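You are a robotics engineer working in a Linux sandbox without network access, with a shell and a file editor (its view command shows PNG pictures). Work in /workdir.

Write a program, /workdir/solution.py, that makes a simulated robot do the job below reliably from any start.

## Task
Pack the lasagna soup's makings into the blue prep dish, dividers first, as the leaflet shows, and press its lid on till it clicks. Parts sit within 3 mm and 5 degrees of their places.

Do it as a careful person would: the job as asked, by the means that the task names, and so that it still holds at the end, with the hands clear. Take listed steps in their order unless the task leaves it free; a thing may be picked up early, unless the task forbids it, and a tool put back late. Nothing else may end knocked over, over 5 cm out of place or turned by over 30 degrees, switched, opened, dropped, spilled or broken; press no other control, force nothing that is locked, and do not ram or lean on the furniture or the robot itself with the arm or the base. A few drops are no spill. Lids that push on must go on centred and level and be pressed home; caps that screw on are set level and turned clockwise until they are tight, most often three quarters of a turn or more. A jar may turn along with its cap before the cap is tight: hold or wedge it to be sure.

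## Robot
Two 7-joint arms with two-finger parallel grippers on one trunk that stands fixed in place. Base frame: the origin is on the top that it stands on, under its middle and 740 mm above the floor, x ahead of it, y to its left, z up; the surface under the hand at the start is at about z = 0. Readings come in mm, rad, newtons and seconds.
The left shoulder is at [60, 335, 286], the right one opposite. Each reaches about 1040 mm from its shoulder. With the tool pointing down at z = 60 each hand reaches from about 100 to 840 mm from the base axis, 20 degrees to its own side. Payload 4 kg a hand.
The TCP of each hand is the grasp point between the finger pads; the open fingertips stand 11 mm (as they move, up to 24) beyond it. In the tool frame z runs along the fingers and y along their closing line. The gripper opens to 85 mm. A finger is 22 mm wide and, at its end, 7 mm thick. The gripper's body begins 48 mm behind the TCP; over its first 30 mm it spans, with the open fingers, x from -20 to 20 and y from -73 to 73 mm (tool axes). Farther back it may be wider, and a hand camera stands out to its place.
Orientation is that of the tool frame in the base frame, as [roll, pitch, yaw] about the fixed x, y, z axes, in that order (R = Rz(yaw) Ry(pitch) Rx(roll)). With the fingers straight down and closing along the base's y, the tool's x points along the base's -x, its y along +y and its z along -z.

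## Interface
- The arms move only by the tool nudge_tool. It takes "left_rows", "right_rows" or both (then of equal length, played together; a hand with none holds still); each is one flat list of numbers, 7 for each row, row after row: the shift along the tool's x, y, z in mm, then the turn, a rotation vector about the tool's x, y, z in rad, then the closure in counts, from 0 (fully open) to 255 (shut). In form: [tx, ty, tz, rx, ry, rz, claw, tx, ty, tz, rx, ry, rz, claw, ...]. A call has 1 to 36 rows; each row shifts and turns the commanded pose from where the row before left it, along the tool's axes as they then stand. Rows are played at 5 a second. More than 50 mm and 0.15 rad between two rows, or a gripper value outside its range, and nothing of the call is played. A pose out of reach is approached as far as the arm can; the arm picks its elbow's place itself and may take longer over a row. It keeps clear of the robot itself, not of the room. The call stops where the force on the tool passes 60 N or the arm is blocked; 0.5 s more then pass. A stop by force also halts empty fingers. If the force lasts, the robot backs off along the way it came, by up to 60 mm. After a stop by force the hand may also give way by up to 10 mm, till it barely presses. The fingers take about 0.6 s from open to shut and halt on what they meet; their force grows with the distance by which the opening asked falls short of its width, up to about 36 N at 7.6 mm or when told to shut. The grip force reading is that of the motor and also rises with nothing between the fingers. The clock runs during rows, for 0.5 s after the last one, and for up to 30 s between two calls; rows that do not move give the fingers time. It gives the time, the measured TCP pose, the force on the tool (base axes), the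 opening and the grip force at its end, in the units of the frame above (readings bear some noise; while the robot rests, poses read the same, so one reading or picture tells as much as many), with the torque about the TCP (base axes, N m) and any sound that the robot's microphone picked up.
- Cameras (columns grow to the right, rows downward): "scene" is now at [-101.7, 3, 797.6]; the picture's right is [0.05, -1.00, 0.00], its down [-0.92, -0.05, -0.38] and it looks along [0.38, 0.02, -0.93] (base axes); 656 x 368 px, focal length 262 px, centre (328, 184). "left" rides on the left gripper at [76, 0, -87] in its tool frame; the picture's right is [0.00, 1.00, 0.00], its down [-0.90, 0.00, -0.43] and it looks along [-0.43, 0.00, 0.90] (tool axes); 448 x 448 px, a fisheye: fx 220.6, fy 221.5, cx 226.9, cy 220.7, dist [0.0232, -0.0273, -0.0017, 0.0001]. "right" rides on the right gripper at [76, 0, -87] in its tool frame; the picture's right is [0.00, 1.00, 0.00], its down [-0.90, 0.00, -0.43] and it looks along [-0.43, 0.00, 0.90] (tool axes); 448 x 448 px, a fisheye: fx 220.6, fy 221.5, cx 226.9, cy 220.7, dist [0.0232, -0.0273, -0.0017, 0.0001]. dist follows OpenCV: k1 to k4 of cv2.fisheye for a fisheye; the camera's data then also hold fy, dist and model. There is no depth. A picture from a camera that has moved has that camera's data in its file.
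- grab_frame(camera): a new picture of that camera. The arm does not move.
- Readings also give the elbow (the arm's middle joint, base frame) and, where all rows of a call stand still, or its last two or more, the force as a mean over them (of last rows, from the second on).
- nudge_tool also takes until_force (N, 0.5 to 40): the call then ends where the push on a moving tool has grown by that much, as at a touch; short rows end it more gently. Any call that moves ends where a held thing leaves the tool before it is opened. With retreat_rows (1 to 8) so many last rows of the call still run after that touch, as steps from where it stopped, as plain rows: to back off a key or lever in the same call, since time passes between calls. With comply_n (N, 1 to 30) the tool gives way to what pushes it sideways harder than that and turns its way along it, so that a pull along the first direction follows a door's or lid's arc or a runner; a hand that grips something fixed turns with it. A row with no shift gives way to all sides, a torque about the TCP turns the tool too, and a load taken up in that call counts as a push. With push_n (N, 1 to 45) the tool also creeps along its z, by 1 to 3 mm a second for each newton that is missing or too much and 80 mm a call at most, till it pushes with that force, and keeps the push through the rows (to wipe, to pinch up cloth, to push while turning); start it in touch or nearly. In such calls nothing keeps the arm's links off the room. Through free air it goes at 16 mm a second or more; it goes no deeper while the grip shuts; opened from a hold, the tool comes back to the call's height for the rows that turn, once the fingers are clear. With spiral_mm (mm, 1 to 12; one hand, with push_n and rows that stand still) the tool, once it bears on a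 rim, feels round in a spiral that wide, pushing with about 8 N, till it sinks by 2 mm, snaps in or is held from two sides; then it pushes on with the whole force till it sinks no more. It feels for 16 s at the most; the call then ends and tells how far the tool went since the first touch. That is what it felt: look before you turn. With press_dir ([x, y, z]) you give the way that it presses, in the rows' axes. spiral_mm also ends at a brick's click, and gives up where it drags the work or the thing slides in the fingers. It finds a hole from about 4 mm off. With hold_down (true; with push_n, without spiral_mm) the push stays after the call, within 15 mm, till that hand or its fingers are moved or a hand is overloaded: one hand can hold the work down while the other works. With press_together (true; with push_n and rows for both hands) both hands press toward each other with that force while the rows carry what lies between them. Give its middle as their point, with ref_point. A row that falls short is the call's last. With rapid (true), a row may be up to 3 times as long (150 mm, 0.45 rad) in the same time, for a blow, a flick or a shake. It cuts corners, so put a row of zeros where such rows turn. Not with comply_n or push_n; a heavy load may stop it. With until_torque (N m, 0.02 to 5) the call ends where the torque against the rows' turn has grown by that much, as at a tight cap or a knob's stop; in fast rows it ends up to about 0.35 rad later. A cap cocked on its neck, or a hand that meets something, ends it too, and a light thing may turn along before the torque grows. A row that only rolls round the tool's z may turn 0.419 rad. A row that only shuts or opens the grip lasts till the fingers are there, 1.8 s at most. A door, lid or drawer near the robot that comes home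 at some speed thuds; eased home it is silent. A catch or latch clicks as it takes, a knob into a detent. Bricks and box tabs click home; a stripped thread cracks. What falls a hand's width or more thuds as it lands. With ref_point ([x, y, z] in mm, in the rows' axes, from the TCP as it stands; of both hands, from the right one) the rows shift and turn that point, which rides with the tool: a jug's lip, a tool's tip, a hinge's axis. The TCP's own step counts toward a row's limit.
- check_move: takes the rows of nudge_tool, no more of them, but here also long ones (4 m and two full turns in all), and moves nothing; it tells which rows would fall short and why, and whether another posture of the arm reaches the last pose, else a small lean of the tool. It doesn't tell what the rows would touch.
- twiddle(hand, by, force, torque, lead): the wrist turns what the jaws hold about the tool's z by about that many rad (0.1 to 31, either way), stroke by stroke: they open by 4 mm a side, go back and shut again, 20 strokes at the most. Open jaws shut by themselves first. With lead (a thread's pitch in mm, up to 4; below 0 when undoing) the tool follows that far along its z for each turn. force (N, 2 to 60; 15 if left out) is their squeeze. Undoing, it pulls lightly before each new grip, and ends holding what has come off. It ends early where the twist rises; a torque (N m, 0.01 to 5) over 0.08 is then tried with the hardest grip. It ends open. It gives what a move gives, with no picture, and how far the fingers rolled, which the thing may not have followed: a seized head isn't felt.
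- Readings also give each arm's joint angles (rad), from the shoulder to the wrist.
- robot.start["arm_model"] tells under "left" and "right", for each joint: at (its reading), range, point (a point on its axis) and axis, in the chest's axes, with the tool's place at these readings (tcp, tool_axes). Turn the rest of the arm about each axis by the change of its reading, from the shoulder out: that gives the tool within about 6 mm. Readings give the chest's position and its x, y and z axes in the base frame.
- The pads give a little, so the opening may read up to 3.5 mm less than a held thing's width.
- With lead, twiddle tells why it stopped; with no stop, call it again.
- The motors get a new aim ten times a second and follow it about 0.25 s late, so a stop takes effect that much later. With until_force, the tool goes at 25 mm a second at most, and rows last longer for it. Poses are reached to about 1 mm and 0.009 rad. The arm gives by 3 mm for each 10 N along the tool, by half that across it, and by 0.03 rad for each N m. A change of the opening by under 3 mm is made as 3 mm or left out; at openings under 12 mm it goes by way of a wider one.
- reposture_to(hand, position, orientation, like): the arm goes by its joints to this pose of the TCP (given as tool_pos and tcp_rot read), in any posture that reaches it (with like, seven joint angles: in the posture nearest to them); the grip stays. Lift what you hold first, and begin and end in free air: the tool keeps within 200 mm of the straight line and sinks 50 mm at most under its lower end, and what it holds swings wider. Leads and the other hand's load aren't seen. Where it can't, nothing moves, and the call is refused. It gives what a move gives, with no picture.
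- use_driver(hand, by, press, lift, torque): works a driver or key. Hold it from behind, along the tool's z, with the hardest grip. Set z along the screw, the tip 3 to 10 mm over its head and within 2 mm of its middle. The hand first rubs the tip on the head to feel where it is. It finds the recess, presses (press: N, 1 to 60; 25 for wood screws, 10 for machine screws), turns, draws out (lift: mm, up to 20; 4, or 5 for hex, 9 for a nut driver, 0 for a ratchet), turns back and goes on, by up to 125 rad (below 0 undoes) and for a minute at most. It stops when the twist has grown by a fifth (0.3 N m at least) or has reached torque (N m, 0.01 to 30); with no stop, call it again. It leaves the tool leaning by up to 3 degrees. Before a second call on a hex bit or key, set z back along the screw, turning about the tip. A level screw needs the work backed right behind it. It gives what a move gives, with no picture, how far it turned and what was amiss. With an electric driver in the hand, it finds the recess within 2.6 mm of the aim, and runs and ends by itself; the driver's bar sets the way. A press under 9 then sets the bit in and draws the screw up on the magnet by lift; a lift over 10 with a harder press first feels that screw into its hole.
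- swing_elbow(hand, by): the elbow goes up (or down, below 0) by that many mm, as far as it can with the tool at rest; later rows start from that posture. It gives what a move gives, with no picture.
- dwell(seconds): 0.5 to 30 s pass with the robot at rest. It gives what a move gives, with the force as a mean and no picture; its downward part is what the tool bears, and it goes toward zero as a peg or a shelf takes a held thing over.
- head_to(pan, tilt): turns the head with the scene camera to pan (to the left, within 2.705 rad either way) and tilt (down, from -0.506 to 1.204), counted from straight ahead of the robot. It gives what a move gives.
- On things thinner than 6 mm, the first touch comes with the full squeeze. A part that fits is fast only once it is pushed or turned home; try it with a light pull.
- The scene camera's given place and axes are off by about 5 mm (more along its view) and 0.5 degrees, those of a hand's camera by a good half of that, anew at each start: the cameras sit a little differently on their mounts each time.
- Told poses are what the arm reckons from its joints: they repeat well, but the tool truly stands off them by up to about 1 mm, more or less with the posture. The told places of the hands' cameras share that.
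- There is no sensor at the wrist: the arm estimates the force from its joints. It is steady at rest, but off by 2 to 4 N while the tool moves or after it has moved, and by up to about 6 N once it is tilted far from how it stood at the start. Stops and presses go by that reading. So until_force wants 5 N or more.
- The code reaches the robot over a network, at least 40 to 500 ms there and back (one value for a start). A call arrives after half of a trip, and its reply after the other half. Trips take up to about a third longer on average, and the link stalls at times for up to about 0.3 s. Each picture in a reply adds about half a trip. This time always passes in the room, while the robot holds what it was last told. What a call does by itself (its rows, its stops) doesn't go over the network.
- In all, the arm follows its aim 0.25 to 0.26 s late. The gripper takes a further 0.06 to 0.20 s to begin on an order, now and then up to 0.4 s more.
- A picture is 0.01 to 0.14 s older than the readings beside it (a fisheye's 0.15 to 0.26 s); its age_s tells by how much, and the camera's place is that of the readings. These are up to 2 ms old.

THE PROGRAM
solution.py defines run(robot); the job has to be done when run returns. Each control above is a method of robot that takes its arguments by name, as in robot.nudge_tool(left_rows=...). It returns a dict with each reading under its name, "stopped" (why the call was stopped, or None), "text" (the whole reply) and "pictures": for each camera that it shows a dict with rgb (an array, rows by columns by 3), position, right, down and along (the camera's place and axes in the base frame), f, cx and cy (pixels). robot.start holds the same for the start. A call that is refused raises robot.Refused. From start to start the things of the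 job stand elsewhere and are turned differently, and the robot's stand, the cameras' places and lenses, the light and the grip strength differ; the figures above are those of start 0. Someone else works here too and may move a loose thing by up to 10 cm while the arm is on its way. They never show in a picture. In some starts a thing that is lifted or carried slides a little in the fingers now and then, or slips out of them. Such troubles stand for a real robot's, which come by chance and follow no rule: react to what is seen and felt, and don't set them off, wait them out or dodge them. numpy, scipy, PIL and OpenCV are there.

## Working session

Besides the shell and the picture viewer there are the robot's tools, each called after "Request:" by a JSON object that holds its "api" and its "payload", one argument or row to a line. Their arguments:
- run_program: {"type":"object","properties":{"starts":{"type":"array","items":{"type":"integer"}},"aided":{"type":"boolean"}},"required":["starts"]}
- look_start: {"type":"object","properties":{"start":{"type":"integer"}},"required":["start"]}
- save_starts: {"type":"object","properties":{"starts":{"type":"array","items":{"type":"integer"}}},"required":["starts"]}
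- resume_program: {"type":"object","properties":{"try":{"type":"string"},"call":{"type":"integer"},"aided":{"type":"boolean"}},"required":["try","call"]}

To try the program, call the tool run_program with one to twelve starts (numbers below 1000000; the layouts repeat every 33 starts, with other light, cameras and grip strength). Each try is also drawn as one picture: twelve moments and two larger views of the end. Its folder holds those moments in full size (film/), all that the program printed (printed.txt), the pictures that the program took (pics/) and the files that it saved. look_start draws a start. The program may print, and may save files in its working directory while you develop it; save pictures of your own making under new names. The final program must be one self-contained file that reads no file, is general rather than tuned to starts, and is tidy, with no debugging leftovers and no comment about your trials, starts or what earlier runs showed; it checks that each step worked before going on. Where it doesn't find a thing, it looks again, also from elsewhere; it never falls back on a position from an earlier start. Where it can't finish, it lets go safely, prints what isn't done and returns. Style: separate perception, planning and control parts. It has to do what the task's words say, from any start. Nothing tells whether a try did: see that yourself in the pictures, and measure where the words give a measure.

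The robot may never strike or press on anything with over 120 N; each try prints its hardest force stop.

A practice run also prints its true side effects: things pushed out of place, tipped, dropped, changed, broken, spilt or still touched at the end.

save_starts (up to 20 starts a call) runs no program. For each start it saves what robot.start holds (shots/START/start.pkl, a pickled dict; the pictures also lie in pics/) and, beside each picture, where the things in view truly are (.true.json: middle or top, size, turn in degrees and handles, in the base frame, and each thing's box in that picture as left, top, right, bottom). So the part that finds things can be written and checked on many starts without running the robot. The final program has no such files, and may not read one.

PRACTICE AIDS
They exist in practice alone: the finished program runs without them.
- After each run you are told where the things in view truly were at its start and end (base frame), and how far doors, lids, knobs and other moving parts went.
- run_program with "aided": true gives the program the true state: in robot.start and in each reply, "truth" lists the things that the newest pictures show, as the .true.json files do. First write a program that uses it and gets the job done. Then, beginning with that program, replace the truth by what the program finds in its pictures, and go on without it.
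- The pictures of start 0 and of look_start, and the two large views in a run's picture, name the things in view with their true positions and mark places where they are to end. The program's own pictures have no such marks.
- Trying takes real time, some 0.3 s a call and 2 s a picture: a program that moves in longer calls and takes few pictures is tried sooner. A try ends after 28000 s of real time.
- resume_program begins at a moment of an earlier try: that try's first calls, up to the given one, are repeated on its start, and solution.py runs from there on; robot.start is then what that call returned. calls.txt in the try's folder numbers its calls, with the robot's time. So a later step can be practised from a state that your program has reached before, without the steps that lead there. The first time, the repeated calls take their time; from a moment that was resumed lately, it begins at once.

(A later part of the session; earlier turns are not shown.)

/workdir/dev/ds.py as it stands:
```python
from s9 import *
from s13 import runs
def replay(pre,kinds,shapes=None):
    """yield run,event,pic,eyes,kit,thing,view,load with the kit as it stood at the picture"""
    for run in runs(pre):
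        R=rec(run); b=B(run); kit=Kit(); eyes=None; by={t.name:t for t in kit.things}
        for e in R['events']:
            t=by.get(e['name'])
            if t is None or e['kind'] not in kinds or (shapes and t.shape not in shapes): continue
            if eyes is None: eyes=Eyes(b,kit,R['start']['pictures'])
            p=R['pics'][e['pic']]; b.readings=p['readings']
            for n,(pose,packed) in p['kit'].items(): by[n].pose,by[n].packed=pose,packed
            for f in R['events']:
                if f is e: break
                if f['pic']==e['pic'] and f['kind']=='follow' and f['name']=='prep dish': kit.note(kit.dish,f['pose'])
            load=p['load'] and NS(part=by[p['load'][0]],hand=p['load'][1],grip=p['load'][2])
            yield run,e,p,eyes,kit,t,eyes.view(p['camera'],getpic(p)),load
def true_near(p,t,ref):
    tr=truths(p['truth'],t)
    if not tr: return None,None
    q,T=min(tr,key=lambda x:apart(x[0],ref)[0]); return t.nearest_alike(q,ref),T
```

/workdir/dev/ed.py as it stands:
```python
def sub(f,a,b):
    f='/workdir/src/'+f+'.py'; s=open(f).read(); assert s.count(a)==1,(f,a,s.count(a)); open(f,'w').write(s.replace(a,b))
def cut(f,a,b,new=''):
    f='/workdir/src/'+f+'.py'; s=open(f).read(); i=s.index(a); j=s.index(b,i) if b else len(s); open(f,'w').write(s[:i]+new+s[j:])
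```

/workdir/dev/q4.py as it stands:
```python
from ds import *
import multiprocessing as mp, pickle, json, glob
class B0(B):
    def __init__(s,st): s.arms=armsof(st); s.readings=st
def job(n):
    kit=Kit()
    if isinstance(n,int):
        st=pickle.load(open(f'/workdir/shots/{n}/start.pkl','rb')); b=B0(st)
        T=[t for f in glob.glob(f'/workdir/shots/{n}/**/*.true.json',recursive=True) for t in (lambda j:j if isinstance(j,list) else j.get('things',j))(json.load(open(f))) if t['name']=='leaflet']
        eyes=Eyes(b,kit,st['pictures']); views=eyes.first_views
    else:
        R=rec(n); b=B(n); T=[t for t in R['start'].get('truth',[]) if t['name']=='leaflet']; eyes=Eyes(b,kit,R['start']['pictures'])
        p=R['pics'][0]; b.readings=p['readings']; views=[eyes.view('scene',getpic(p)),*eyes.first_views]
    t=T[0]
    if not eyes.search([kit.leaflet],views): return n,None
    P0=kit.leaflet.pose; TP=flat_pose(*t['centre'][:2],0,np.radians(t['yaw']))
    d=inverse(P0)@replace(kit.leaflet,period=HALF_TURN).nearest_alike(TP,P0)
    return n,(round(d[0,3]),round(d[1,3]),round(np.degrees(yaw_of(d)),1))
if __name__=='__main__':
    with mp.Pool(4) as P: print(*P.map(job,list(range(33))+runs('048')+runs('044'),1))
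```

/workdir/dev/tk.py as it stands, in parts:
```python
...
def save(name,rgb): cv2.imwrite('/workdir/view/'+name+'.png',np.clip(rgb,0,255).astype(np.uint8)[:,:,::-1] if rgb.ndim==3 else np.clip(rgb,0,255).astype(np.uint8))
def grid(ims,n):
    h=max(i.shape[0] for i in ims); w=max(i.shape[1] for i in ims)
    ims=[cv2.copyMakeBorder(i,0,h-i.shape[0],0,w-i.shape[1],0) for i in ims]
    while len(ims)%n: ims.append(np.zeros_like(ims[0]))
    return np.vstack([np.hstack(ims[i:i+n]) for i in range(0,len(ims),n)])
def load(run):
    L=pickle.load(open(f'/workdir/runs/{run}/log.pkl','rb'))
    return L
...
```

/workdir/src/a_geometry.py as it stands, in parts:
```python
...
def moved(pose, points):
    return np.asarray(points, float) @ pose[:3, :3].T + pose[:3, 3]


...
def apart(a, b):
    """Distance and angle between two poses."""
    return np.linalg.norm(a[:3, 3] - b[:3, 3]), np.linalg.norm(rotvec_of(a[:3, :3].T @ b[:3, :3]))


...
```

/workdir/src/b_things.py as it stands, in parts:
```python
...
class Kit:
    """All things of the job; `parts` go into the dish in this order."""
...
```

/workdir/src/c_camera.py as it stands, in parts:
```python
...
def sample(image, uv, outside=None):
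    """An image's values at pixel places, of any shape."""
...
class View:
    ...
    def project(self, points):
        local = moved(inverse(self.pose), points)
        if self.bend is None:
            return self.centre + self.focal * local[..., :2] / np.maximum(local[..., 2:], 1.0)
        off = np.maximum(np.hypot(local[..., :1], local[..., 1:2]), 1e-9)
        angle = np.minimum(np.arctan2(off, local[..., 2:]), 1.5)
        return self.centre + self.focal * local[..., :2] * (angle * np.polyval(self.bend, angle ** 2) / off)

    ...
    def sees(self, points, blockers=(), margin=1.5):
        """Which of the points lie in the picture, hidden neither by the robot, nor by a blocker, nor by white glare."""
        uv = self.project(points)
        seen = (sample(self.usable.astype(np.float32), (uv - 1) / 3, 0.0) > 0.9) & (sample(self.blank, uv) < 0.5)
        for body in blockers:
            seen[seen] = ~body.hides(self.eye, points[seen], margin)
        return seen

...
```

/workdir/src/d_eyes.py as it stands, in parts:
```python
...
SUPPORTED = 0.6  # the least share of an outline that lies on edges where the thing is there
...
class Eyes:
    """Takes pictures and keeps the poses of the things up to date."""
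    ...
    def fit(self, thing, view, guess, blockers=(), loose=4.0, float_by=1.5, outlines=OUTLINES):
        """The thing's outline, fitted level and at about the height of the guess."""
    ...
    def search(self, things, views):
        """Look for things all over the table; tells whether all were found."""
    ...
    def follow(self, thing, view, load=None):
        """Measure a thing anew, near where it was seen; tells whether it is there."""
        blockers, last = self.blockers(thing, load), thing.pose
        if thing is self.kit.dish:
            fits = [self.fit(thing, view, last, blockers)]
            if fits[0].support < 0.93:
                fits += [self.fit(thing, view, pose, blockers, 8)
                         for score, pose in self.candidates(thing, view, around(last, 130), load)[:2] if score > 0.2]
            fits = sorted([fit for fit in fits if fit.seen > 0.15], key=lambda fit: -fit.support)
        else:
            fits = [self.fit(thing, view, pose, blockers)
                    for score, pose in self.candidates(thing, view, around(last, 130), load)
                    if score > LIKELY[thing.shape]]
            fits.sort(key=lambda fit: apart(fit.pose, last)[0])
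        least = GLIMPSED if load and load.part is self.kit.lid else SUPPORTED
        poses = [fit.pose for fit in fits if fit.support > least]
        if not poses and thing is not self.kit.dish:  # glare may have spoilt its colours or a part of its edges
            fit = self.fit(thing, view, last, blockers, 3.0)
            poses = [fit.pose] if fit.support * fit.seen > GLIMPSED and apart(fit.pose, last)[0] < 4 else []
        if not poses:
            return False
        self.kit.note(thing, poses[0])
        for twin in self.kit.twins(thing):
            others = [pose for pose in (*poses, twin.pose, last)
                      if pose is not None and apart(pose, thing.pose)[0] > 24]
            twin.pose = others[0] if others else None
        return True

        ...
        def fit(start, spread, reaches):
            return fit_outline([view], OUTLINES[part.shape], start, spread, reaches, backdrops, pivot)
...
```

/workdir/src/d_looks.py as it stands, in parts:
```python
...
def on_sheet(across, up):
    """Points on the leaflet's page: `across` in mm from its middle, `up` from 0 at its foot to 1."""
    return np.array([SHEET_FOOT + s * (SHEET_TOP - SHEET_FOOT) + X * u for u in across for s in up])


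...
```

View /workdir/view/a.png

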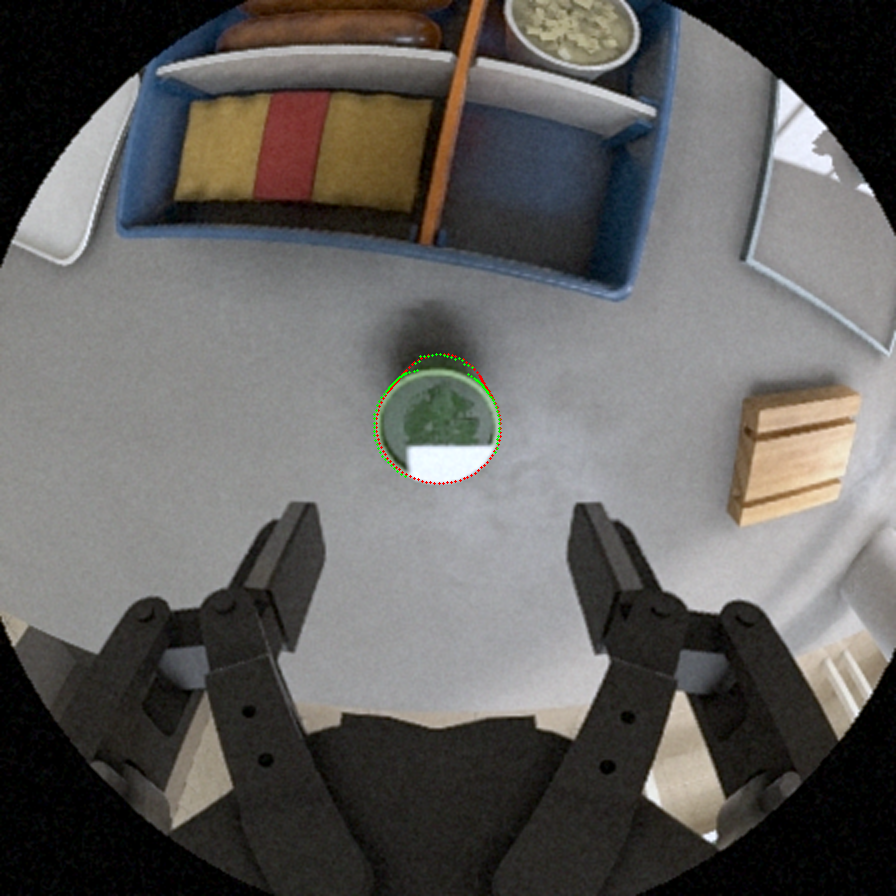

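```bash
cd /workdir/dev; cat > e6.py <<'EOF'
from ed import *
sub('d_eyes','''            fits.sort(key=lambda fit: apart(fit.pose, last)[0])
''','''            fits = [fit if fit.support > SUPPORTED else self.fit(thing, view, fit.pose, blockers) for fit in fits]
            fits.sort(key=lambda fit: apart(fit.pose, last)[0])
''')
EOF
python e6.py; awk 'length>120' ../src/*.py
cat > q12.py <<'EOF'
from q4 import *
def page(n):
    kit=Kit(); st=pickle.load(open(f'/workdir/shots/{n}/start.pkl','rb')); eyes=Eyes(B0(st),kit,st['pictures']); eyes.search([kit.leaflet],eyes.first_views)
    P=moved(kit.leaflet.pose,on_sheet(np.linspace(-210,210,280),np.linspace(1,0,200))).reshape(280,200,3).transpose(1,0,2)
    W=[v.sees(P.reshape(-1,3)).reshape(200,280)*v.focal[0]/np.linalg.norm(P-v.eye,axis=-1) for v in eyes.first_views]; k=np.argmax(W,0)
    I=np.array([sample(v.rgb,v.project(P)) for v in eyes.first_views]); im=np.take_along_axis(I,k[None,...,None],0)[0]
    return (im*230/np.percentile(im,90)).clip(0,255).astype(np.uint8)
if __name__=='__main__':
    with mp.Pool(4) as P: ims=P.map(page,range(33),1)
    save('a',grid(ims,6))
EOF
python q12.py; python bright.py 0 050 051
```

```text
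follow sausage {'ok': 44, 'OFF': 3} ['315:26 [ 0.5 -0.   1.3] 0', '340:13 [ 0.5 -0.   1.4] 0', '340:19 [-0.6  0.   1.6] 0']
follow spinach {'ok': 21, 'gained': 1} []
measure lid {'ok': 20, 'both none': 1} []
measure onion {'ok': 19, 'both none': 2} []
measure spinach {'ok': 19, 'both none': 1} []
orient long {'ok': 19, 'both none': 1} []
```

View /workdir/view/a.png

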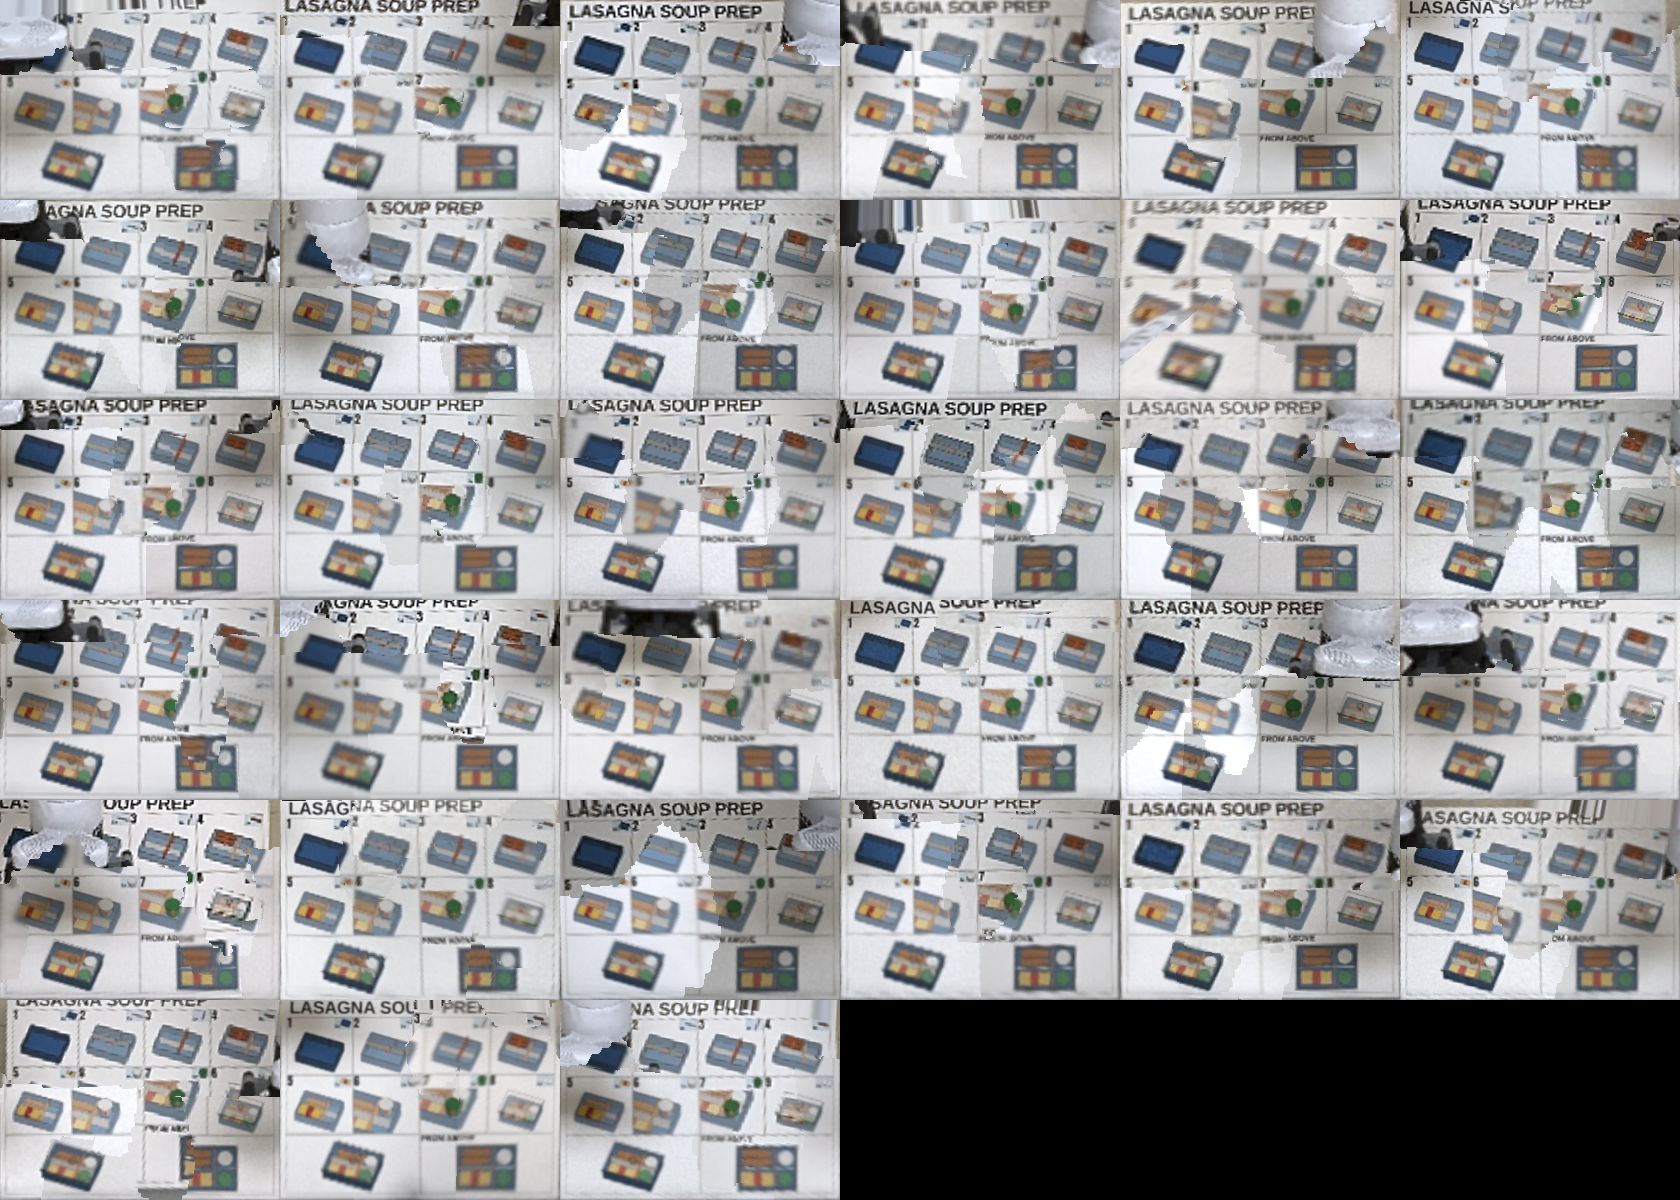

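```bash
cd /workdir; dev/mk.sh final; wc -l solution.py; awk 'length>120' solution.py; python -m pyflakes solution.py 2>/dev/null; python -c "import ast;ast.parse(open('solution.py').read())"; grep -n "open(\|pickle\|truth\|imwrite\|np.save" solution.py; cat dev/mk.sh; cat dev/endchk.py
```

```text
2274 solution.py
2274 solution.py
#!/bin/bash
# usage: mk.sh [extra dev files...]  (no args: with recorder;  "final": clean)
cd /workdir
S="src/a_geometry.py src/b_things.py src/c_camera.py src/d_looks.py src/d_eyes.py src/e_arm.py src/f_plan.py src/g_control.py src/h_job.py"
if [ "$1" = final ]; then cat $S > solution.py; else cat $S dev/rec.py "$@" > solution.py; fi
python -c "import ast,sys; ast.parse(open('solution.py').read())" && python -m pyflakes solution.py 2>/dev/null | head; wc -l solution.py
"""usage: endchk.py < lines 'start: dish;long;short;s1;s2;noodle;onion;spinach;lid' each 'x y z yaw'"""
import sys, numpy as np
def wrap(a,p): return (a+p/2)%p-p/2
for line in sys.stdin:
    if not line.strip(): continue
    n,r=line.split(':'); v=[np.array(list(map(float,p.split()))) for p in r.split(';')]
    d=v[0]; a=np.radians(d[3]); R=np.array([[np.cos(a),np.sin(a)],[-np.sin(a),np.cos(a)]])
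    loc=[R@(p[:2]-d[:2]) for p in v[1:]]; yaw=[p[3]-d[3] for p in v[1:]]; z=[p[2] for p in v[1:]]
    if loc[2][1]<loc[3][1]:
        for l in (loc,yaw,z): l[2],l[3]=l[3],l[2]
    goals=[(0,0,0,360,30),(30,0,90,180,30),(-38,54,0,180,20),(-38,22,0,180,20),(-38,-38,0,180,19),(68,38,0,0,27),(68,-38,0,0,27),(0,0,0,180,67)]
    out=[];ok=True
    for nm,l,y,h,g in zip('L S s1 s2 N O Sp lid'.split(),loc,yaw,z,goals):
        e=np.linalg.norm([*(l-g[:2]),h-g[4]]); t=abs(wrap(y-g[2],g[3])) if g[3] else 0
        ok&=e<=3 and t<=5; out.append(f"{nm} {e:.1f}/{t:.0f}")
    print(n,'OK ' if ok else 'BAD',' | '.join(out))
```

```bash
cd /workdir; sed -n 1,760p solution.py
```

```text
"""Pack the lasagna soup's makings into the blue prep dish and press its lid on.

Parts of this file: geometry, the things of the job, perception, planning, control, the job.
Lengths are in mm and angles in rad. A pose is a 4 x 4 matrix, in the base frame unless told otherwise.
"""
import itertools
from contextlib import suppress
from dataclasses import dataclass, replace
from functools import cache, cached_property

import cv2
import numpy as np
from scipy import ndimage
from scipy.spatial import ConvexHull
from scipy.spatial.transform import Rotation

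# ======================================================================================================
# Geometry
# ======================================================================================================

X, Y, Z = np.eye(3)


def unit(v):
    return v / np.maximum(np.linalg.norm(v, axis=-1, keepdims=True), 1e-12)


def wrap(angle, period=2 * np.pi):
    return (angle + period / 2) % period - period / 2


def rotation(rotvec):
    return cv2.Rodrigues(np.array(rotvec, float))[0]


def rotvec_of(matrix):
    return Rotation.from_matrix(matrix[:3, :3]).as_rotvec()


def pose_of(position=(0, 0, 0), rotvec=(0, 0, 0)):
    pose = np.eye(4)
    pose[:3, :3], pose[:3, 3] = rotation(rotvec), position
    return pose


def flat_pose(x, y, z=0.0, yaw=0.0):
    return pose_of((x, y, z), Z * yaw)


def inverse(pose):
    out = np.eye(4)
    out[:3, :3] = pose[:3, :3].T
    out[:3, 3] = -out[:3, :3] @ pose[:3, 3]
    return out


def moved(pose, points):
    return np.asarray(points, float) @ pose[:3, :3].T + pose[:3, 3]


def shifted(pose, shift):
    out = pose.copy()
    out[:3, 3] += shift
    return out


def at_height(pose, z):
    return shifted(pose, Z * (z - pose[2, 3]))


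def yaw_of(pose):
    return np.arctan2(-pose[0, 1], pose[1, 1])


def tilt_of(pose):
    return np.arccos(np.clip(pose[2, 2], -1, 1))


def apart(a, b):
    """Distance and angle between two poses."""
    return np.linalg.norm(a[:3, 3] - b[:3, 3]), np.linalg.norm(rotvec_of(a[:3, :3].T @ b[:3, :3]))


def box_points(xs, ys, zs):
    return np.array(list(itertools.product(xs, ys, zs)), float)


def ring_points(half_x, half_y, radius, z, per_corner=6):
    """A rounded rectangle, counter-clockwise from above; a circle where the radius is the half size."""
    out = []
    for k, (sx, sy) in enumerate(((1, 1), (-1, 1), (-1, -1), (1, -1))):
        for a in (k + (np.arange(per_corner) + 0.5) / per_corner) * np.pi / 2:
            reach = radius / np.cos(np.pi / 4 / per_corner)
            out.append((sx * (half_x - radius) + reach * np.cos(a), sy * (half_y - radius) + reach * np.sin(a), z))
    return np.array(out)


def segment_gaps(a0, a1, b0, b1):
    """Shortest distances between segments a and b; the arguments broadcast."""
    da, db, w = a1 - a0, b1 - b0, a0 - b0
    aa, bb, ab = (da * da).sum(-1) + 1e-9, (db * db).sum(-1) + 1e-9, (da * db).sum(-1)
    aw, bw = (da * w).sum(-1), (db * w).sum(-1)
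    s = np.clip((ab * bw - bb * aw) / np.maximum(aa * bb - ab * ab, 1e-6), 0, 1)
    t = np.clip((ab * s + bw) / bb, 0, 1)
    s = np.clip((ab * t - aw) / aa, 0, 1)
    return np.linalg.norm(w + s[..., None] * da - t[..., None] * db, axis=-1)


class Solid:
    """A convex body, given by points."""

    def __init__(self, points, planes=None):
        self.points = np.asarray(points, float)
        if planes is None:
            planes = np.unique(np.round(ConvexHull(self.points).equations, 5), axis=0)
        self.planes = planes

    def at(self, pose):
        return Solid(moved(pose, self.points), self.planes @ inverse(pose))

    def gaps(self, points):
        """How far points lie outside (never more than the true distance); below 0 inside."""
        return (points @ self.planes[:, :3].T + self.planes[:, 3]).max(-1)

    def hides(self, eye, points, margin):
        """Whether the body, grown by margin, lies between the eye and each point."""
        start = self.planes[:, :3] @ eye + self.planes[:, 3] - margin
        slope = (points - eye) @ self.planes[:, :3].T
        with np.errstate(divide="ignore", invalid="ignore"):
            t = -start / slope
        enter = np.where(slope < 0, t, 0).max(-1)
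        leave = np.where(slope >= 0, t, 1).min(-1)
        return np.maximum(enter, 0) < np.minimum(leave, 1)


class Backdrop:
    """A body that spoils the edges of whatever is seen in front of it, too."""

    def __init__(self, body):
        self.body = body

    def hides(self, eye, points, margin):
        return self.body.hides(eye, eye + 4 * (points - eye), margin)


class Rod:
    """A segment with a radius."""

    def __init__(self, a, b, radius):
        self.a, self.b, self.radius = np.asarray(a, float), np.asarray(b, float), radius

    def gaps(self, points):
        return segment_gaps(points, points, self.a, self.b) - self.radius

    def hides(self, eye, points, margin):
        return segment_gaps(eye, points, self.a, self.b) < self.radius + margin


# ======================================================================================================
# The things of the job
# ======================================================================================================

FLOOR, DIVIDER_TOP, RIM = 6.0, 54.0, 58.0  # heights in the dish
PLATE = 5.0  # the height at which the sausages wait
CROSSING = 30.0  # where the dividers cross, along the dish from its middle
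SLOT = 24.0  # from the holder's middle to each of its slots
SKIRT, LID_TOP, KNOB = 8.0, 11.0, 34.0  # the lid's inner depth, the height of its plate, its knob's width
SHEET_FOOT, SHEET_TOP = np.array([0, -96.5, 0]), np.array([0, 44.5, 265])  # the leaflet's slope
FULL_TURN, HALF_TURN, ROUND = 2 * np.pi, np.pi, 0.0


def block(length, width, height, x=0.0, y=0.0, z=0.0):
    return Solid(box_points((x - length / 2, x + length / 2), (y - width / 2, y + width / 2), (z, z + height)))


def frustum(foot_radius, top_radius, low, high):
    return Solid(np.vstack([ring_points(r, r, r, z, 4) for r, z in ((foot_radius, low), (top_radius, high))]))


@dataclass(eq=False)
class Thing:
    """A thing's frame lies under its middle, with x along it. The dish's x points to its small compartments."""
    name: str
    shape: str
    size: tuple
    period: float  # it looks the same after this turn
    place: np.ndarray = None  # its pose in the dish, as the leaflet shows it
    solids: list = None
    rest: float = 0.0  # the height of its underside where it waits
    pose: np.ndarray = None  # where it was last seen
    sided: bool = False  # whether it is known which way round it stands
    packed: bool = False
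    lost: bool = False  # it is somewhere near `pose`, any way up
    first_pose: np.ndarray = None
    attempts: int = 0  # to take it
    tried_grips: tuple = ()  # those with which it was to be taken while it lay awkwardly

    def __post_init__(self):
        self.solids = self.solids or [block(*self.size)]

    @property
    def is_divider(self):
        return self.shape in ("long", "short")

    @property
    def middle(self):
        return pose_of(Z * self.size[2] / 2)

    @property
    def corners(self):
        return np.vstack([solid.points for solid in self.solids])

    def bodies(self, pose=None):
        return [solid.at(self.pose if pose is None else pose) for solid in self.solids]

    def spun(self, pose, rotvec):
        return pose @ self.middle @ pose_of(rotvec=rotvec) @ inverse(self.middle)

    def righted(self, pose):
        """Of the poses that look like `pose`, the most upright one, with its y as level as can be."""
        axis, count = (Z, 360) if self.period == ROUND else (X, {"sausage": 360, "noodles": 2}.get(self.shape, 1))
        alike = [self.spun(pose, axis * FULL_TURN * k / count) for k in range(count)]
        return max(alike, key=lambda p: p[2, 2] - abs(p[2, 1]))

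    def nearest_alike(self, pose, to):
        """Of the poses that look like `pose`, the one that is turned most like `to`."""
        turn = yaw_of(inverse(pose) @ to)
        return pose @ flat_pose(0, 0, 0, turn - wrap(turn, self.period) if self.period else turn)


class Kit:
    """All things of the job; `parts` go into the dish in this order."""

    def __init__(self):
        walls = [block(220, 5, RIM, y=y) for y in (-77.5, 77.5)] + [block(5, 160, RIM, x=x) for x in (-107.5, 107.5)]
        stand = np.array([end + X * x for end in (SHEET_FOOT, SHEET_TOP, -SHEET_FOOT) for x in (-210, 210)])
        tub = [frustum(23, 27.5, 0, 42)]
        link = [Solid(np.vstack([ring_points(r, r, r, way * x, 3)[:, [2, 0, 1]] + 14 * Z
                                 for x, r in ((41, 13.7), (50, 10.5), (54.5, 4)) for way in (-1, 1)]))]
        self.dish = Thing("prep dish", "dish", (220, 160, RIM), FULL_TURN, solids=walls)
        self.leaflet = Thing("leaflet", "leaflet", (420, 193, 265), FULL_TURN, solids=[Solid(stand)])
        self.holder = Thing("divider holder", "holder", (100, 84, 20), FULL_TURN)
        self.parts = [
            Thing("long divider", "long", (209, 4, 48), FULL_TURN, flat_pose(0, 0, FLOOR), rest=FLOOR),
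            Thing("short divider", "short", (149, 4, 48), HALF_TURN, flat_pose(CROSSING, 0, FLOOR, np.pi / 2),
                  rest=FLOOR),
            Thing("first sausage", "sausage", (109, 29, 28), HALF_TURN, flat_pose(-38, 54, FLOOR), link, PLATE),
            Thing("second sausage", "sausage", (109, 29, 28), HALF_TURN, flat_pose(-38, 22, FLOOR), link, PLATE),
            Thing("noodle bundle", "noodles", (114, 50, 26), HALF_TURN, flat_pose(-38, -38, FLOOR)),
            Thing("onion tub", "onion", (55, 55, 42), ROUND, flat_pose(68, 38, FLOOR, -np.pi / 4), tub),
            Thing("spinach tub", "spinach", (55, 55, 42), ROUND, flat_pose(68, -38, FLOOR, np.pi / 4), tub)]
        self.lid = Thing("lid", "lid", (229, 169, 33), HALF_TURN, flat_pose(0, 0, RIM - SKIRT),
                         [block(229, 169, LID_TOP), frustum(KNOB / 2, KNOB / 2, LID_TOP, 33)])
        self.things = [self.leaflet, self.dish, self.holder, *self.parts, self.lid]

    def known(self, but=()):
        return [thing for thing in self.things if thing.pose is not None and not thing.lost and thing not in but]

    def goal(self, part):
        return self.dish.pose @ part.place

    def filled_dish(self):
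        return [self.dish, *(thing for thing in self.things if thing.packed)]

    def twins(self, thing):
        return [part for part in self.parts if part.shape == thing.shape and part is not thing and not part.packed]

    def in_dish(self, part):
        """Where a part's middle is in the dish's frame; None if it is not in or over the dish."""
        middle = (inverse(self.dish.pose) @ part.pose @ part.middle)[:3, 3]
        return middle if (np.abs(middle[:2]) < np.array(self.dish.size[:2]) / 2).all() else None

    def lies_well(self, part):
        """Whether a part stands upright, as it does when it waits or is packed."""
        return tilt_of(part.pose) < 1e-3 and part.pose[2, 3] < FLOOR + 1

    def in_own_compartment(self, part):
        """Whether a part lies well within the compartment, or a divider within the grooves, that it belongs in."""
        middle = self.in_dish(part)
        if middle is None or not self.lies_well(part):
            return False
        if part.is_divider:
            distance, angle = apart(part.nearest_alike(part.pose, self.goal(part)), self.goal(part))
            return distance < 6 and angle < 0.05
        return ((middle[:2] - [CROSSING, 0]) * (part.place[:2, 3] - [CROSSING, 0]) > 0).all()

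    def overlap(self, part, pose):
        """How deep a part in a pose would reach into the table or into a thing that is sure to be there."""
        corners = moved(pose, part.corners)
        points = np.vstack([corners, (corners[:, None] + corners).reshape(-1, 3) / 2])
        sure = [near for near in self.known([part]) if near.packed or near is self.leaflet or near.shape == part.shape]
        return -min([corners[:, 2].min(), *(body.gaps(points).min() for near in sure for body in near.bodies())])

    def rest_on(self, part, pose):
        """Note a part that was found lying anyhow. If it is about flat on a known level, it is taken to lie there."""
        part.pose, part.lost = pose, False
        x, y, z = (pose @ part.middle)[:3, 3]
        levels = [0.0] + [PLATE] * (part.shape == "sausage") + [FLOOR] * part.is_divider
        levels = levels if self.in_dish(part) is None else [FLOOR]
        most_tilt = 0.16 if part.period == ROUND or part.is_divider else 0.07
        for roll in (0, np.pi / 2, -np.pi / 2) if part.is_divider else [0]:
            upright, half = part.spun(pose, X * roll), part.size[1 if roll else 2] / 2
            level = min(levels, key=lambda level: abs(level + half - z))
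            if abs(level + half - z) < 4 and tilt_of(upright) < most_tilt:
                part.pose = part.spun(flat_pose(x, y, level + half - part.size[2] / 2, yaw_of(upright)), -X * roll)
                part.rest = level

    def note(self, thing, pose):
        """Note where a thing is seen. What is packed goes along with the dish."""
        if thing is self.dish and thing.pose is not None:
            pose = replace(thing, period=HALF_TURN).nearest_alike(pose, thing.pose)
            for part in self.things:
                if part.packed:
                    part.pose = pose @ inverse(thing.pose) @ part.pose
        if thing is self.holder:
            for divider, side in zip(self.parts, (SLOT, -SLOT)):
                divider.pose = pose @ flat_pose(0, side, divider.rest)
        thing.pose, thing.lost = pose, False
        thing.first_pose = pose if thing.first_pose is None else thing.first_pose

# ======================================================================================================
# Perception: pictures and their tints
# ======================================================================================================

FISHEYE_FIELD = 1.02  # how far from the axis a fisheye's picture is usable
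TABLE = np.array([[-120.0, -680.0], [860.0, 680.0]])  # the part of the top on which things are looked for


def ramp(value, zero, one):
    return np.clip((value - zero) / (one - zero), 0, 1)


def sample(image, uv, outside=None):
    """An image's values at pixel places, of any shape."""
    flat = uv.reshape(-1, 2).astype(np.float32)
    rows = np.pad(flat, ((0, -len(flat) % 512 + 512), (0, 0))).reshape(-1, 512, 2)
    border = cv2.BORDER_REPLICATE if outside is None else cv2.BORDER_CONSTANT
    out = cv2.remap(image, rows, None, cv2.INTER_LINEAR, borderMode=border, borderValue=outside or 0)
    return out.reshape(-1, *image.shape[2:])[:len(flat)].reshape(uv.shape[:-1] + image.shape[2:])


def redness(rgb):
    return np.log((rgb[..., 0] + 6) / (rgb[..., 1] + 6))


def yellowness(rgb):
    return np.log((rgb[..., 1] + 6) / (rgb[..., 2] + 6))


def brightness(rgb):
    return np.log(rgb.mean(-1) + 6)


class View:
    """A picture with its camera's pose (x right, y down). Colours are scaled so that the table's grey is 128."""
< truncated lines 356-460 >
...S = {
    "blue": lambda view: view.coloured(-133, 25, 0.08, 0.22),
    "orange": lambda view: view.coloured(48, 14, 0.45, 0.65),
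    "stripe": lambda view: np.maximum(view.tint("orange"), view.coloured(46, 16, 0.2, 0.35) * ramp(
        view.morphed(redness(cv2.blur(view.rgb, (3, 3))), cv2.MORPH_TOPHAT, 16), 0.04, 0.12)),
    "wood": lambda view: view.coloured(52, 18, 0.15, 0.28),
    "brown": lambda view: view.morphed(
        view.coloured(38, 20, 0.15, 0.35) * ramp(view.tone[2], 0.15, -0.1), cv2.MORPH_CLOSE, 8),
    "yellow": lambda view: view.coloured(72, 10, 0.25, 0.45),
    "red": lambda view: view.coloured(2, 16, 0.3, 0.55),
    "straw": lambda view: view.coloured(84, 22, 0.06, 0.16),
    "green": lambda view: view.coloured(133, 22, 0.1, 0.3),
    "ice": lambda view: (
        view.coloured(-155, 35, 0.03, 0.08) * ramp(view.tone[1], 0.35, 0.22) * ramp(view.tone[2], -0.5, -0.1)),
    "line": lambda view: view.pale(16, 0.03, 0.18),
    "white": lambda view: view.pale(90, 0.08, 0.25) * ramp(view.tone[2], -0.05, 0.15),
    "pale straw": lambda view: np.maximum(view.tint("white"), view.tint("straw")),
    "paper": lambda view: ramp(view.tone[1], 0.16, 0.08) * ramp(view.tone[2], -0.15, 0.2),
    "print": lambda view: ramp(view.morphed(view.tone[2], cv2.MORPH_BLACKHAT, 150), 0.15, 0.45)}

# ======================================================================================================
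# Perception: matching patterns of tints
# ======================================================================================================

UNSEEN = 0.3  # what a probe reads where the picture tells nothing


def reading(view, tint, blur, hidden):
    """A tint, smoothed over `blur` mm, and neutral where the robot or a hidden patch is."""
    image, side = view.tint(tint), view.pixels(blur)
    if tint == "line":
        image = cv2.dilate(image, np.ones((side, side), np.uint8))
    shown = cv2.resize((view.usable & ~hidden).astype(np.float32), None, fx=3, fy=3)
    shown = cv2.copyMakeBorder(shown, 0, 3, 0, 3, cv2.BORDER_CONSTANT)[:image.shape[0], :image.shape[1]]
    return UNSEEN + (cv2.blur(image, (side, side)) - UNSEEN) * shown


def scan(views, pattern, turns, area, step, hidden, count=4):
    """Slide a pattern, as (tint, points, weight) groups, over an area of the table in each of the turns (poses).

    `hidden` masks a part of each view. Gives the best few (score, pose) that lie apart from each other.
    """
    pad = int(max(np.linalg.norm(points, axis=1).max() for _, points, _ in pattern) / step) + 2
    xs, ys = (np.arange(low - pad * step, high + pad * step, step) for low, high in area.T)
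    plane = np.dstack(np.meshgrid(xs, ys, 0.0, indexing="ij"))
    rows, columns = len(xs) - 2 * pad, len(ys) - 2 * pad
    images = cache(lambda tint: [reading(view, tint, step, mask) for view, mask in zip(views, hidden)])
    places = cache(lambda z: [view.project(plane + Z * z).astype(np.float32) for view in views])
    layer = cache(lambda tint, z: np.mean([sample(image, uv, UNSEEN) for image, uv in zip(images(tint), places(z))], 0))

    best, which = np.full((rows, columns), -9, np.float32), np.zeros((rows, columns), int)
    for k, turn in enumerate(turns):
        score = np.zeros((rows, columns), np.float32)
        for tint, points, weight in pattern:
            total = np.zeros((rows, columns), np.float32)
            for x, y, z in np.rint(moved(turn, points) / step).astype(int):
                total += layer(tint, z * step)[pad + x:pad + x + rows, pad + y:pad + y + columns]
            score += total * (weight / len(points))
        which[score > best] = k
        best = np.maximum(best, score)
    peaks = np.argwhere(best == ndimage.maximum_filter(best, int(24 / step) | 1))
    peaks = peaks[np.argsort(-best[tuple(peaks.T)])[:count]]
    return [(float(best[i, k]), shifted(turns[which[i, k]], plane[pad + i, pad + k])) for i, k in peaks]


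# ======================================================================================================
# Perception: fitting outlines to edges
# ======================================================================================================


def resample(line, spacing, closed=True):
    """Evenly spaced points along a polyline, and its direction at each."""
    nodes = np.vstack([line, line[:1]]) if closed else np.asarray(line, float)
    steps = np.diff(nodes, axis=0)
    ends = np.concatenate([[0], np.cumsum(np.linalg.norm(steps, axis=1))])
    count = max(int(ends[-1] / spacing), 1)
    s = (np.arange(count) + 0.5) * ends[-1] / count
    k = np.clip(np.searchsorted(ends, s) - 1, 0, len(steps) - 1)
    return nodes[k] + unit(steps[k]) * (s - ends[k])[:, None], unit(steps[k])


def silhouette(points, eye):
    """The outline of a convex body, counter-clockwise as the eye sees it."""
    rays = unit(points - eye)
    back = -unit(rays.mean(0))
    right = unit(np.cross(np.eye(3)[np.abs(back).argmin()], back))
    flat = rays @ np.column_stack([right, np.cross(back, right)]) / np.maximum(-rays @ back, 0.05)[:, None]
    return points[ConvexHull(flat).vertices]


@dataclass
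class Stroke:
    """Points of a model's outline with its direction. From its left to its right the cue falls by `least` or more."""
    points: np.ndarray
    directions: np.ndarray
    cue: callable
    least: float
    weight: float = 1.0
    slack: float = 0.5  # how far, in mm, the real edge may stray from it


def find_edges(view, pose, stroke, reach):
    """Search across a stroke, by `reach` pixels. Gives the pixels found, the normals there, and how sure each is."""
    uv = view.project(moved(pose, stroke.points))
    along = unit(view.project(moved(pose, stroke.points + 0.5 * stroke.directions)) - uv)
    normals = np.column_stack([-along[:, 1], along[:, 0]])
    step = 0.5
    offsets = np.arange(-reach - 4, reach + 4.01, step)
    grid = uv[:, None, None] + offsets[:, None, None] * normals[:, None, None] \
        + np.array([-1.0, 0.0, 1.0])[:, None] * along[:, None, None]
    profile = stroke.cue(sample(view.rgb, grid).mean(2))
    fall, slope = (-ndimage.gaussian_filter1d(profile, blur / step, axis=1, order=1) * 2.5 / step
                   for blur in (1.0, 0.7))
    nearness = (np.abs(offsets) <= reach) * (1 - 0.35 * (offsets / (reach + 1)) ** 2)
    merit = np.minimum(fall, 3 * stroke.least + 0.3 * fall) * nearness
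    rows, k = np.arange(len(uv)), np.clip(merit.argmax(1), 8, len(offsets) - 9)
    strength = fall[rows, k] / stroke.least
    window = k[:, None] + np.arange(-3, 4)
    k = window[rows, slope[rows[:, None], window].argmax(1)]
    before, peak, after = slope[rows, k - 1], slope[rows, k], slope[rows, k + 1]
    fine = np.clip(0.5 * (before - after) / np.minimum(before - 2 * peak + after, -1e-6), -1, 1)
    return uv + (offsets[k] + fine * step)[:, None] * normals, normals, np.clip(strength - 0.5, 0, 1) * (strength > 1)


@dataclass
class Fit:
    pose: np.ndarray
    support: float  # the share of the outline in sight that lies on edges
    seen: float  # the share of the outline that is in sight


def fit_outline(views, outline, start, spread, reaches, blockers=(), pivot=np.zeros(3)):
    """Shift and turn a model, in its own axes and by about `spread`, till its outline lies on the pictures' edges.

    outline(eye) gives the model's strokes for an eye in the model's frame; the model turns about its point `pivot`.
    """
    spread, params = np.array(spread, float) + 1e-6, np.zeros(6)

    def place(p):
        return start @ pose_of(pivot + p[:3], p[3:]) @ pose_of(-pivot)

    def misses(p):
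        return np.concatenate([((view.project(moved(place(p), points)) - found) * normals).sum(1)
                               for view, points, found, normals, *_ in edges])

    for reach in reaches:
        edges, whole = [], 0.0
        for view in views:
            for stroke in outline(moved(inverse(place(params)), view.eye)):
                seen = view.sees(moved(place(params), stroke.points), blockers)
                whole += stroke.weight * len(seen)
                if seen.any():
                    part = replace(stroke, points=stroke.points[seen], directions=stroke.directions[seen])
                    found, normals, sure = find_edges(view, place(params), part, reach)
                    distances = np.linalg.norm(moved(place(params), part.points) - view.eye, axis=1)
                    bloom = sample(view.glare, found - 1.5 * normals)  # a glaring patch looks wider than it is
                    slack = np.maximum(stroke.slack * view.focal[0] / distances, 1.2) + bloom
                    edges.append((view, part.points, found, normals, sure, np.full(seen.sum(), stroke.weight), slack))
        if not edges:
            return Fit(start, 0.0, 0.0)
        sure, weights, slack = (np.concatenate([edge[k] for edge in edges]) for k in (4, 5, 6))
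        for scale in (reach, reach / 2, reach / 3, reach / 3):
            miss = misses(params)
            jac = np.column_stack([(misses(params + d) - miss) / d.sum() if size > 1e-5 else 0 * miss
                                   for d, size in zip(np.diag(spread * 1e-3), spread)])
            w = sure * weights / (1 + (miss / scale) ** 2) ** 2
            normal = jac.T @ (w[:, None] * jac) + np.diag(spread ** -2.0)
            params -= np.linalg.solve(normal, jac.T @ (w * miss) + params / spread ** 2)
    support = np.average((np.abs(misses(params)) < slack) & (sure > 0), weights=weights)
    return Fit(place(params), float(support), weights.sum() / whole)

# ======================================================================================================
# Perception: what the things look like
# ======================================================================================================


def spread_along(half_x, half_y, radius, z, spacing):
    return resample(ring_points(half_x, half_y, radius, z), spacing)[0]


def circle(radius, z, count):
    angles = np.arange(count) * 2 * np.pi / count
    return np.column_stack([radius * np.cos(angles), radius * np.sin(angles), np.full(count, float(z))])


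def on_sheet(across, up):
    """Points on the leaflet's page: `across` in mm from its middle, `up` from 0 at its foot to 1."""
    return np.array([SHEET_FOOT + s * (SHEET_TOP - SHEET_FOOT) + X * u for u in across for s in up])


def divider_pattern(tint, half):
    along = np.linspace(4 - half, half - 4, 14)
    return [(tint, box_points(along, [0], (46, 34)), 0.8),
            (tint, box_points(along, (-7, 7), [48]), -0.3),
            (tint, box_points((-half - 12, -half - 6, half + 6, half + 12), [0], [46]), -0.2),
            ("wood", box_points((-36, -12, 12, 36), (14, 26, 38), [14]), 0.2)]


def tub_pattern(tint, rim):
    return [(tint, np.vstack([circle(8, 36, 5), circle(18, 38, 10)]), 0.75), (rim, circle(26, 42, 16), 0.25),
            (tint, circle(36, 42, 12), -0.6), ("wood", circle(12, 38, 6), -0.3)]


PATTERNS = {
    "leaflet": [("print", on_sheet((-165, -135, -65, -35, 35, 65, 135, 165), (0.44, 0.72)), 0.35),
                ("print", on_sheet((-115, -85, 75, 105, 135), (0.12, 0.2)), 0.35),
                ("paper", on_sheet((-190, -170, -25, 20, 185), (0.05, 0.14, 0.23)), 0.2),
                ("paper", on_sheet((130, 160, 190), [0.95]), 0.1),
                ("print", on_sheet((-190, -170, -25, 20, 185), (0.05, 0.14, 0.23)), -0.3),
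                ("paper", np.vstack([on_sheet((-225, 225), (0.05, 0.15, 0.25)),
                                     on_sheet((-180, -90, 0, 90, 180), [-0.05])]), -0.2)],
    "dish": [("blue", spread_along(106, 76, 5, RIM - 2, 18), 0.8), ("blue", spread_along(104, 74, 5, 10, 35), 0.2),
             ("blue", spread_along(117, 87, 10, RIM, 18), -0.8)],
    "holder": [("stripe", box_points(np.linspace(-70, 70, 12), [-SLOT], (52, 40)), 0.5),
               ("wood", box_points((-43, -22, 0, 22, 43), (-36, -10, 0, 10, 36), [20]), 0.4),
               ("white", box_points(np.linspace(-100, 100, 14), [SLOT], [52]), 0.2),
               ("wood", spread_along(88, 55, 9, 20, 20), -0.4),
               ("wood", box_points((-70, -60, 60, 70), (0, SLOT), [30]), -0.2)],
    "long": divider_pattern("line", 104.5),
    "short": divider_pattern("stripe", 74.5),
    "sausage": [("brown", box_points(np.linspace(-46, 46, 9), (-7, 0, 7), [16]), 1.0),
                ("brown", spread_along(61, 19, 19, 14, 12), -0.7),
                ("orange", box_points((-40, 0, 40), [0], [20]), -0.1)],
    "noodles": [("yellow", box_points((-50, -37, -24, 24, 37, 50), (-18, 0, 18), [26]), 0.7),
                ("red", box_points((-7, 7), (-18, 0, 18), [26]), 0.3),
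                ("yellow", spread_along(66, 34, 9, 26, 15), -0.5)],
    "onion": tub_pattern("straw", "line"),
    "spinach": tub_pattern("green", "green"),
    "lid": [("line", spread_along(113, 83, 3, 8, 14), 0.7),
            ("ice", np.vstack([circle(4, 33, 3), circle(11, 32, 6)]), 0.3),
            ("line", spread_along(98, 68, 3, 8, 25), -0.25), ("line", spread_along(128, 98, 9, 8, 30), -0.25),
            ("ice", circle(32, 33, 8), -0.15)]}


def blueness(rgb):
    return rgb @ np.float32([-1, 0, 1])


def warmth(rgb):
    return rgb @ np.float32([1, 0, -1])


def faint_red(rgb):
    return 3 * np.arcsinh(rgb @ np.float32([1, 0, -0.4]) / 3)


def greenness(rgb):
    return rgb @ np.float32([-0.5, 1, -0.5])


def ruddiness(rgb):
    return -greenness(rgb)


def whiteness(rgb):
    return rgb.min(-1)


def iciness(rgb):
    return rgb.mean(-1) + 2 * np.minimum(blueness(rgb), 20)


def darkness(rgb):
    return -brightness(rgb)


def ball_points(centre, radius):
    return np.vstack([circle(radius * np.cos(a), radius * np.sin(a), 24) for a in np.linspace(-1.5, 1.5, 13)]) + centre


def rounded_rim(angle):
    """The loop on the dish's rim that lies this far round its rounding."""
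    inset = 2.5 - 2.5 * np.cos(angle)
    return ring_points(109.1 - inset, 79.3 - inset, 6 - inset, RIM - 1.9 + 2.5 * np.sin(angle))


DISH_HULL = np.vstack([ring_points(108.4, 78.6, 6, 0), *map(rounded_rim, np.linspace(0, np.pi / 2, 5))])
NOODLE_HULL = box_points((-56.5, 56.5), (-24.6, 24.6), (1.5, 24.1))
TUB_HULL = np.vstack([circle(23, 0, 48), circle(27.5, 42, 48)])
LID_HULL = np.vstack([ring_points(114.5, 84.5, 1, z) for z in (0, SKIRT)])


@cache
def sausage_hull(radius):
    return np.vstack([ball_points((way * (54.2 - radius), 0, 14), radius) for way in (-1, 1)])


def contour(hull, eye, spacing, cue, least, weight=1.0):
    return Stroke(*resample(silhouette(hull, eye), spacing), cue, least, weight)


def rim(points, eye, spacing, cue, least, weight=1.0):
    """A stroke along a level, counter-clockwise loop."""
    return Stroke(*resample(points if eye[2] > points[0, 2] else points[::-1], spacing), cue, least, weight)


def kept(stroke, which):
    return replace(stroke, points=stroke.points[which], directions=stroke.directions[which])


def dish_outline(eye):
```

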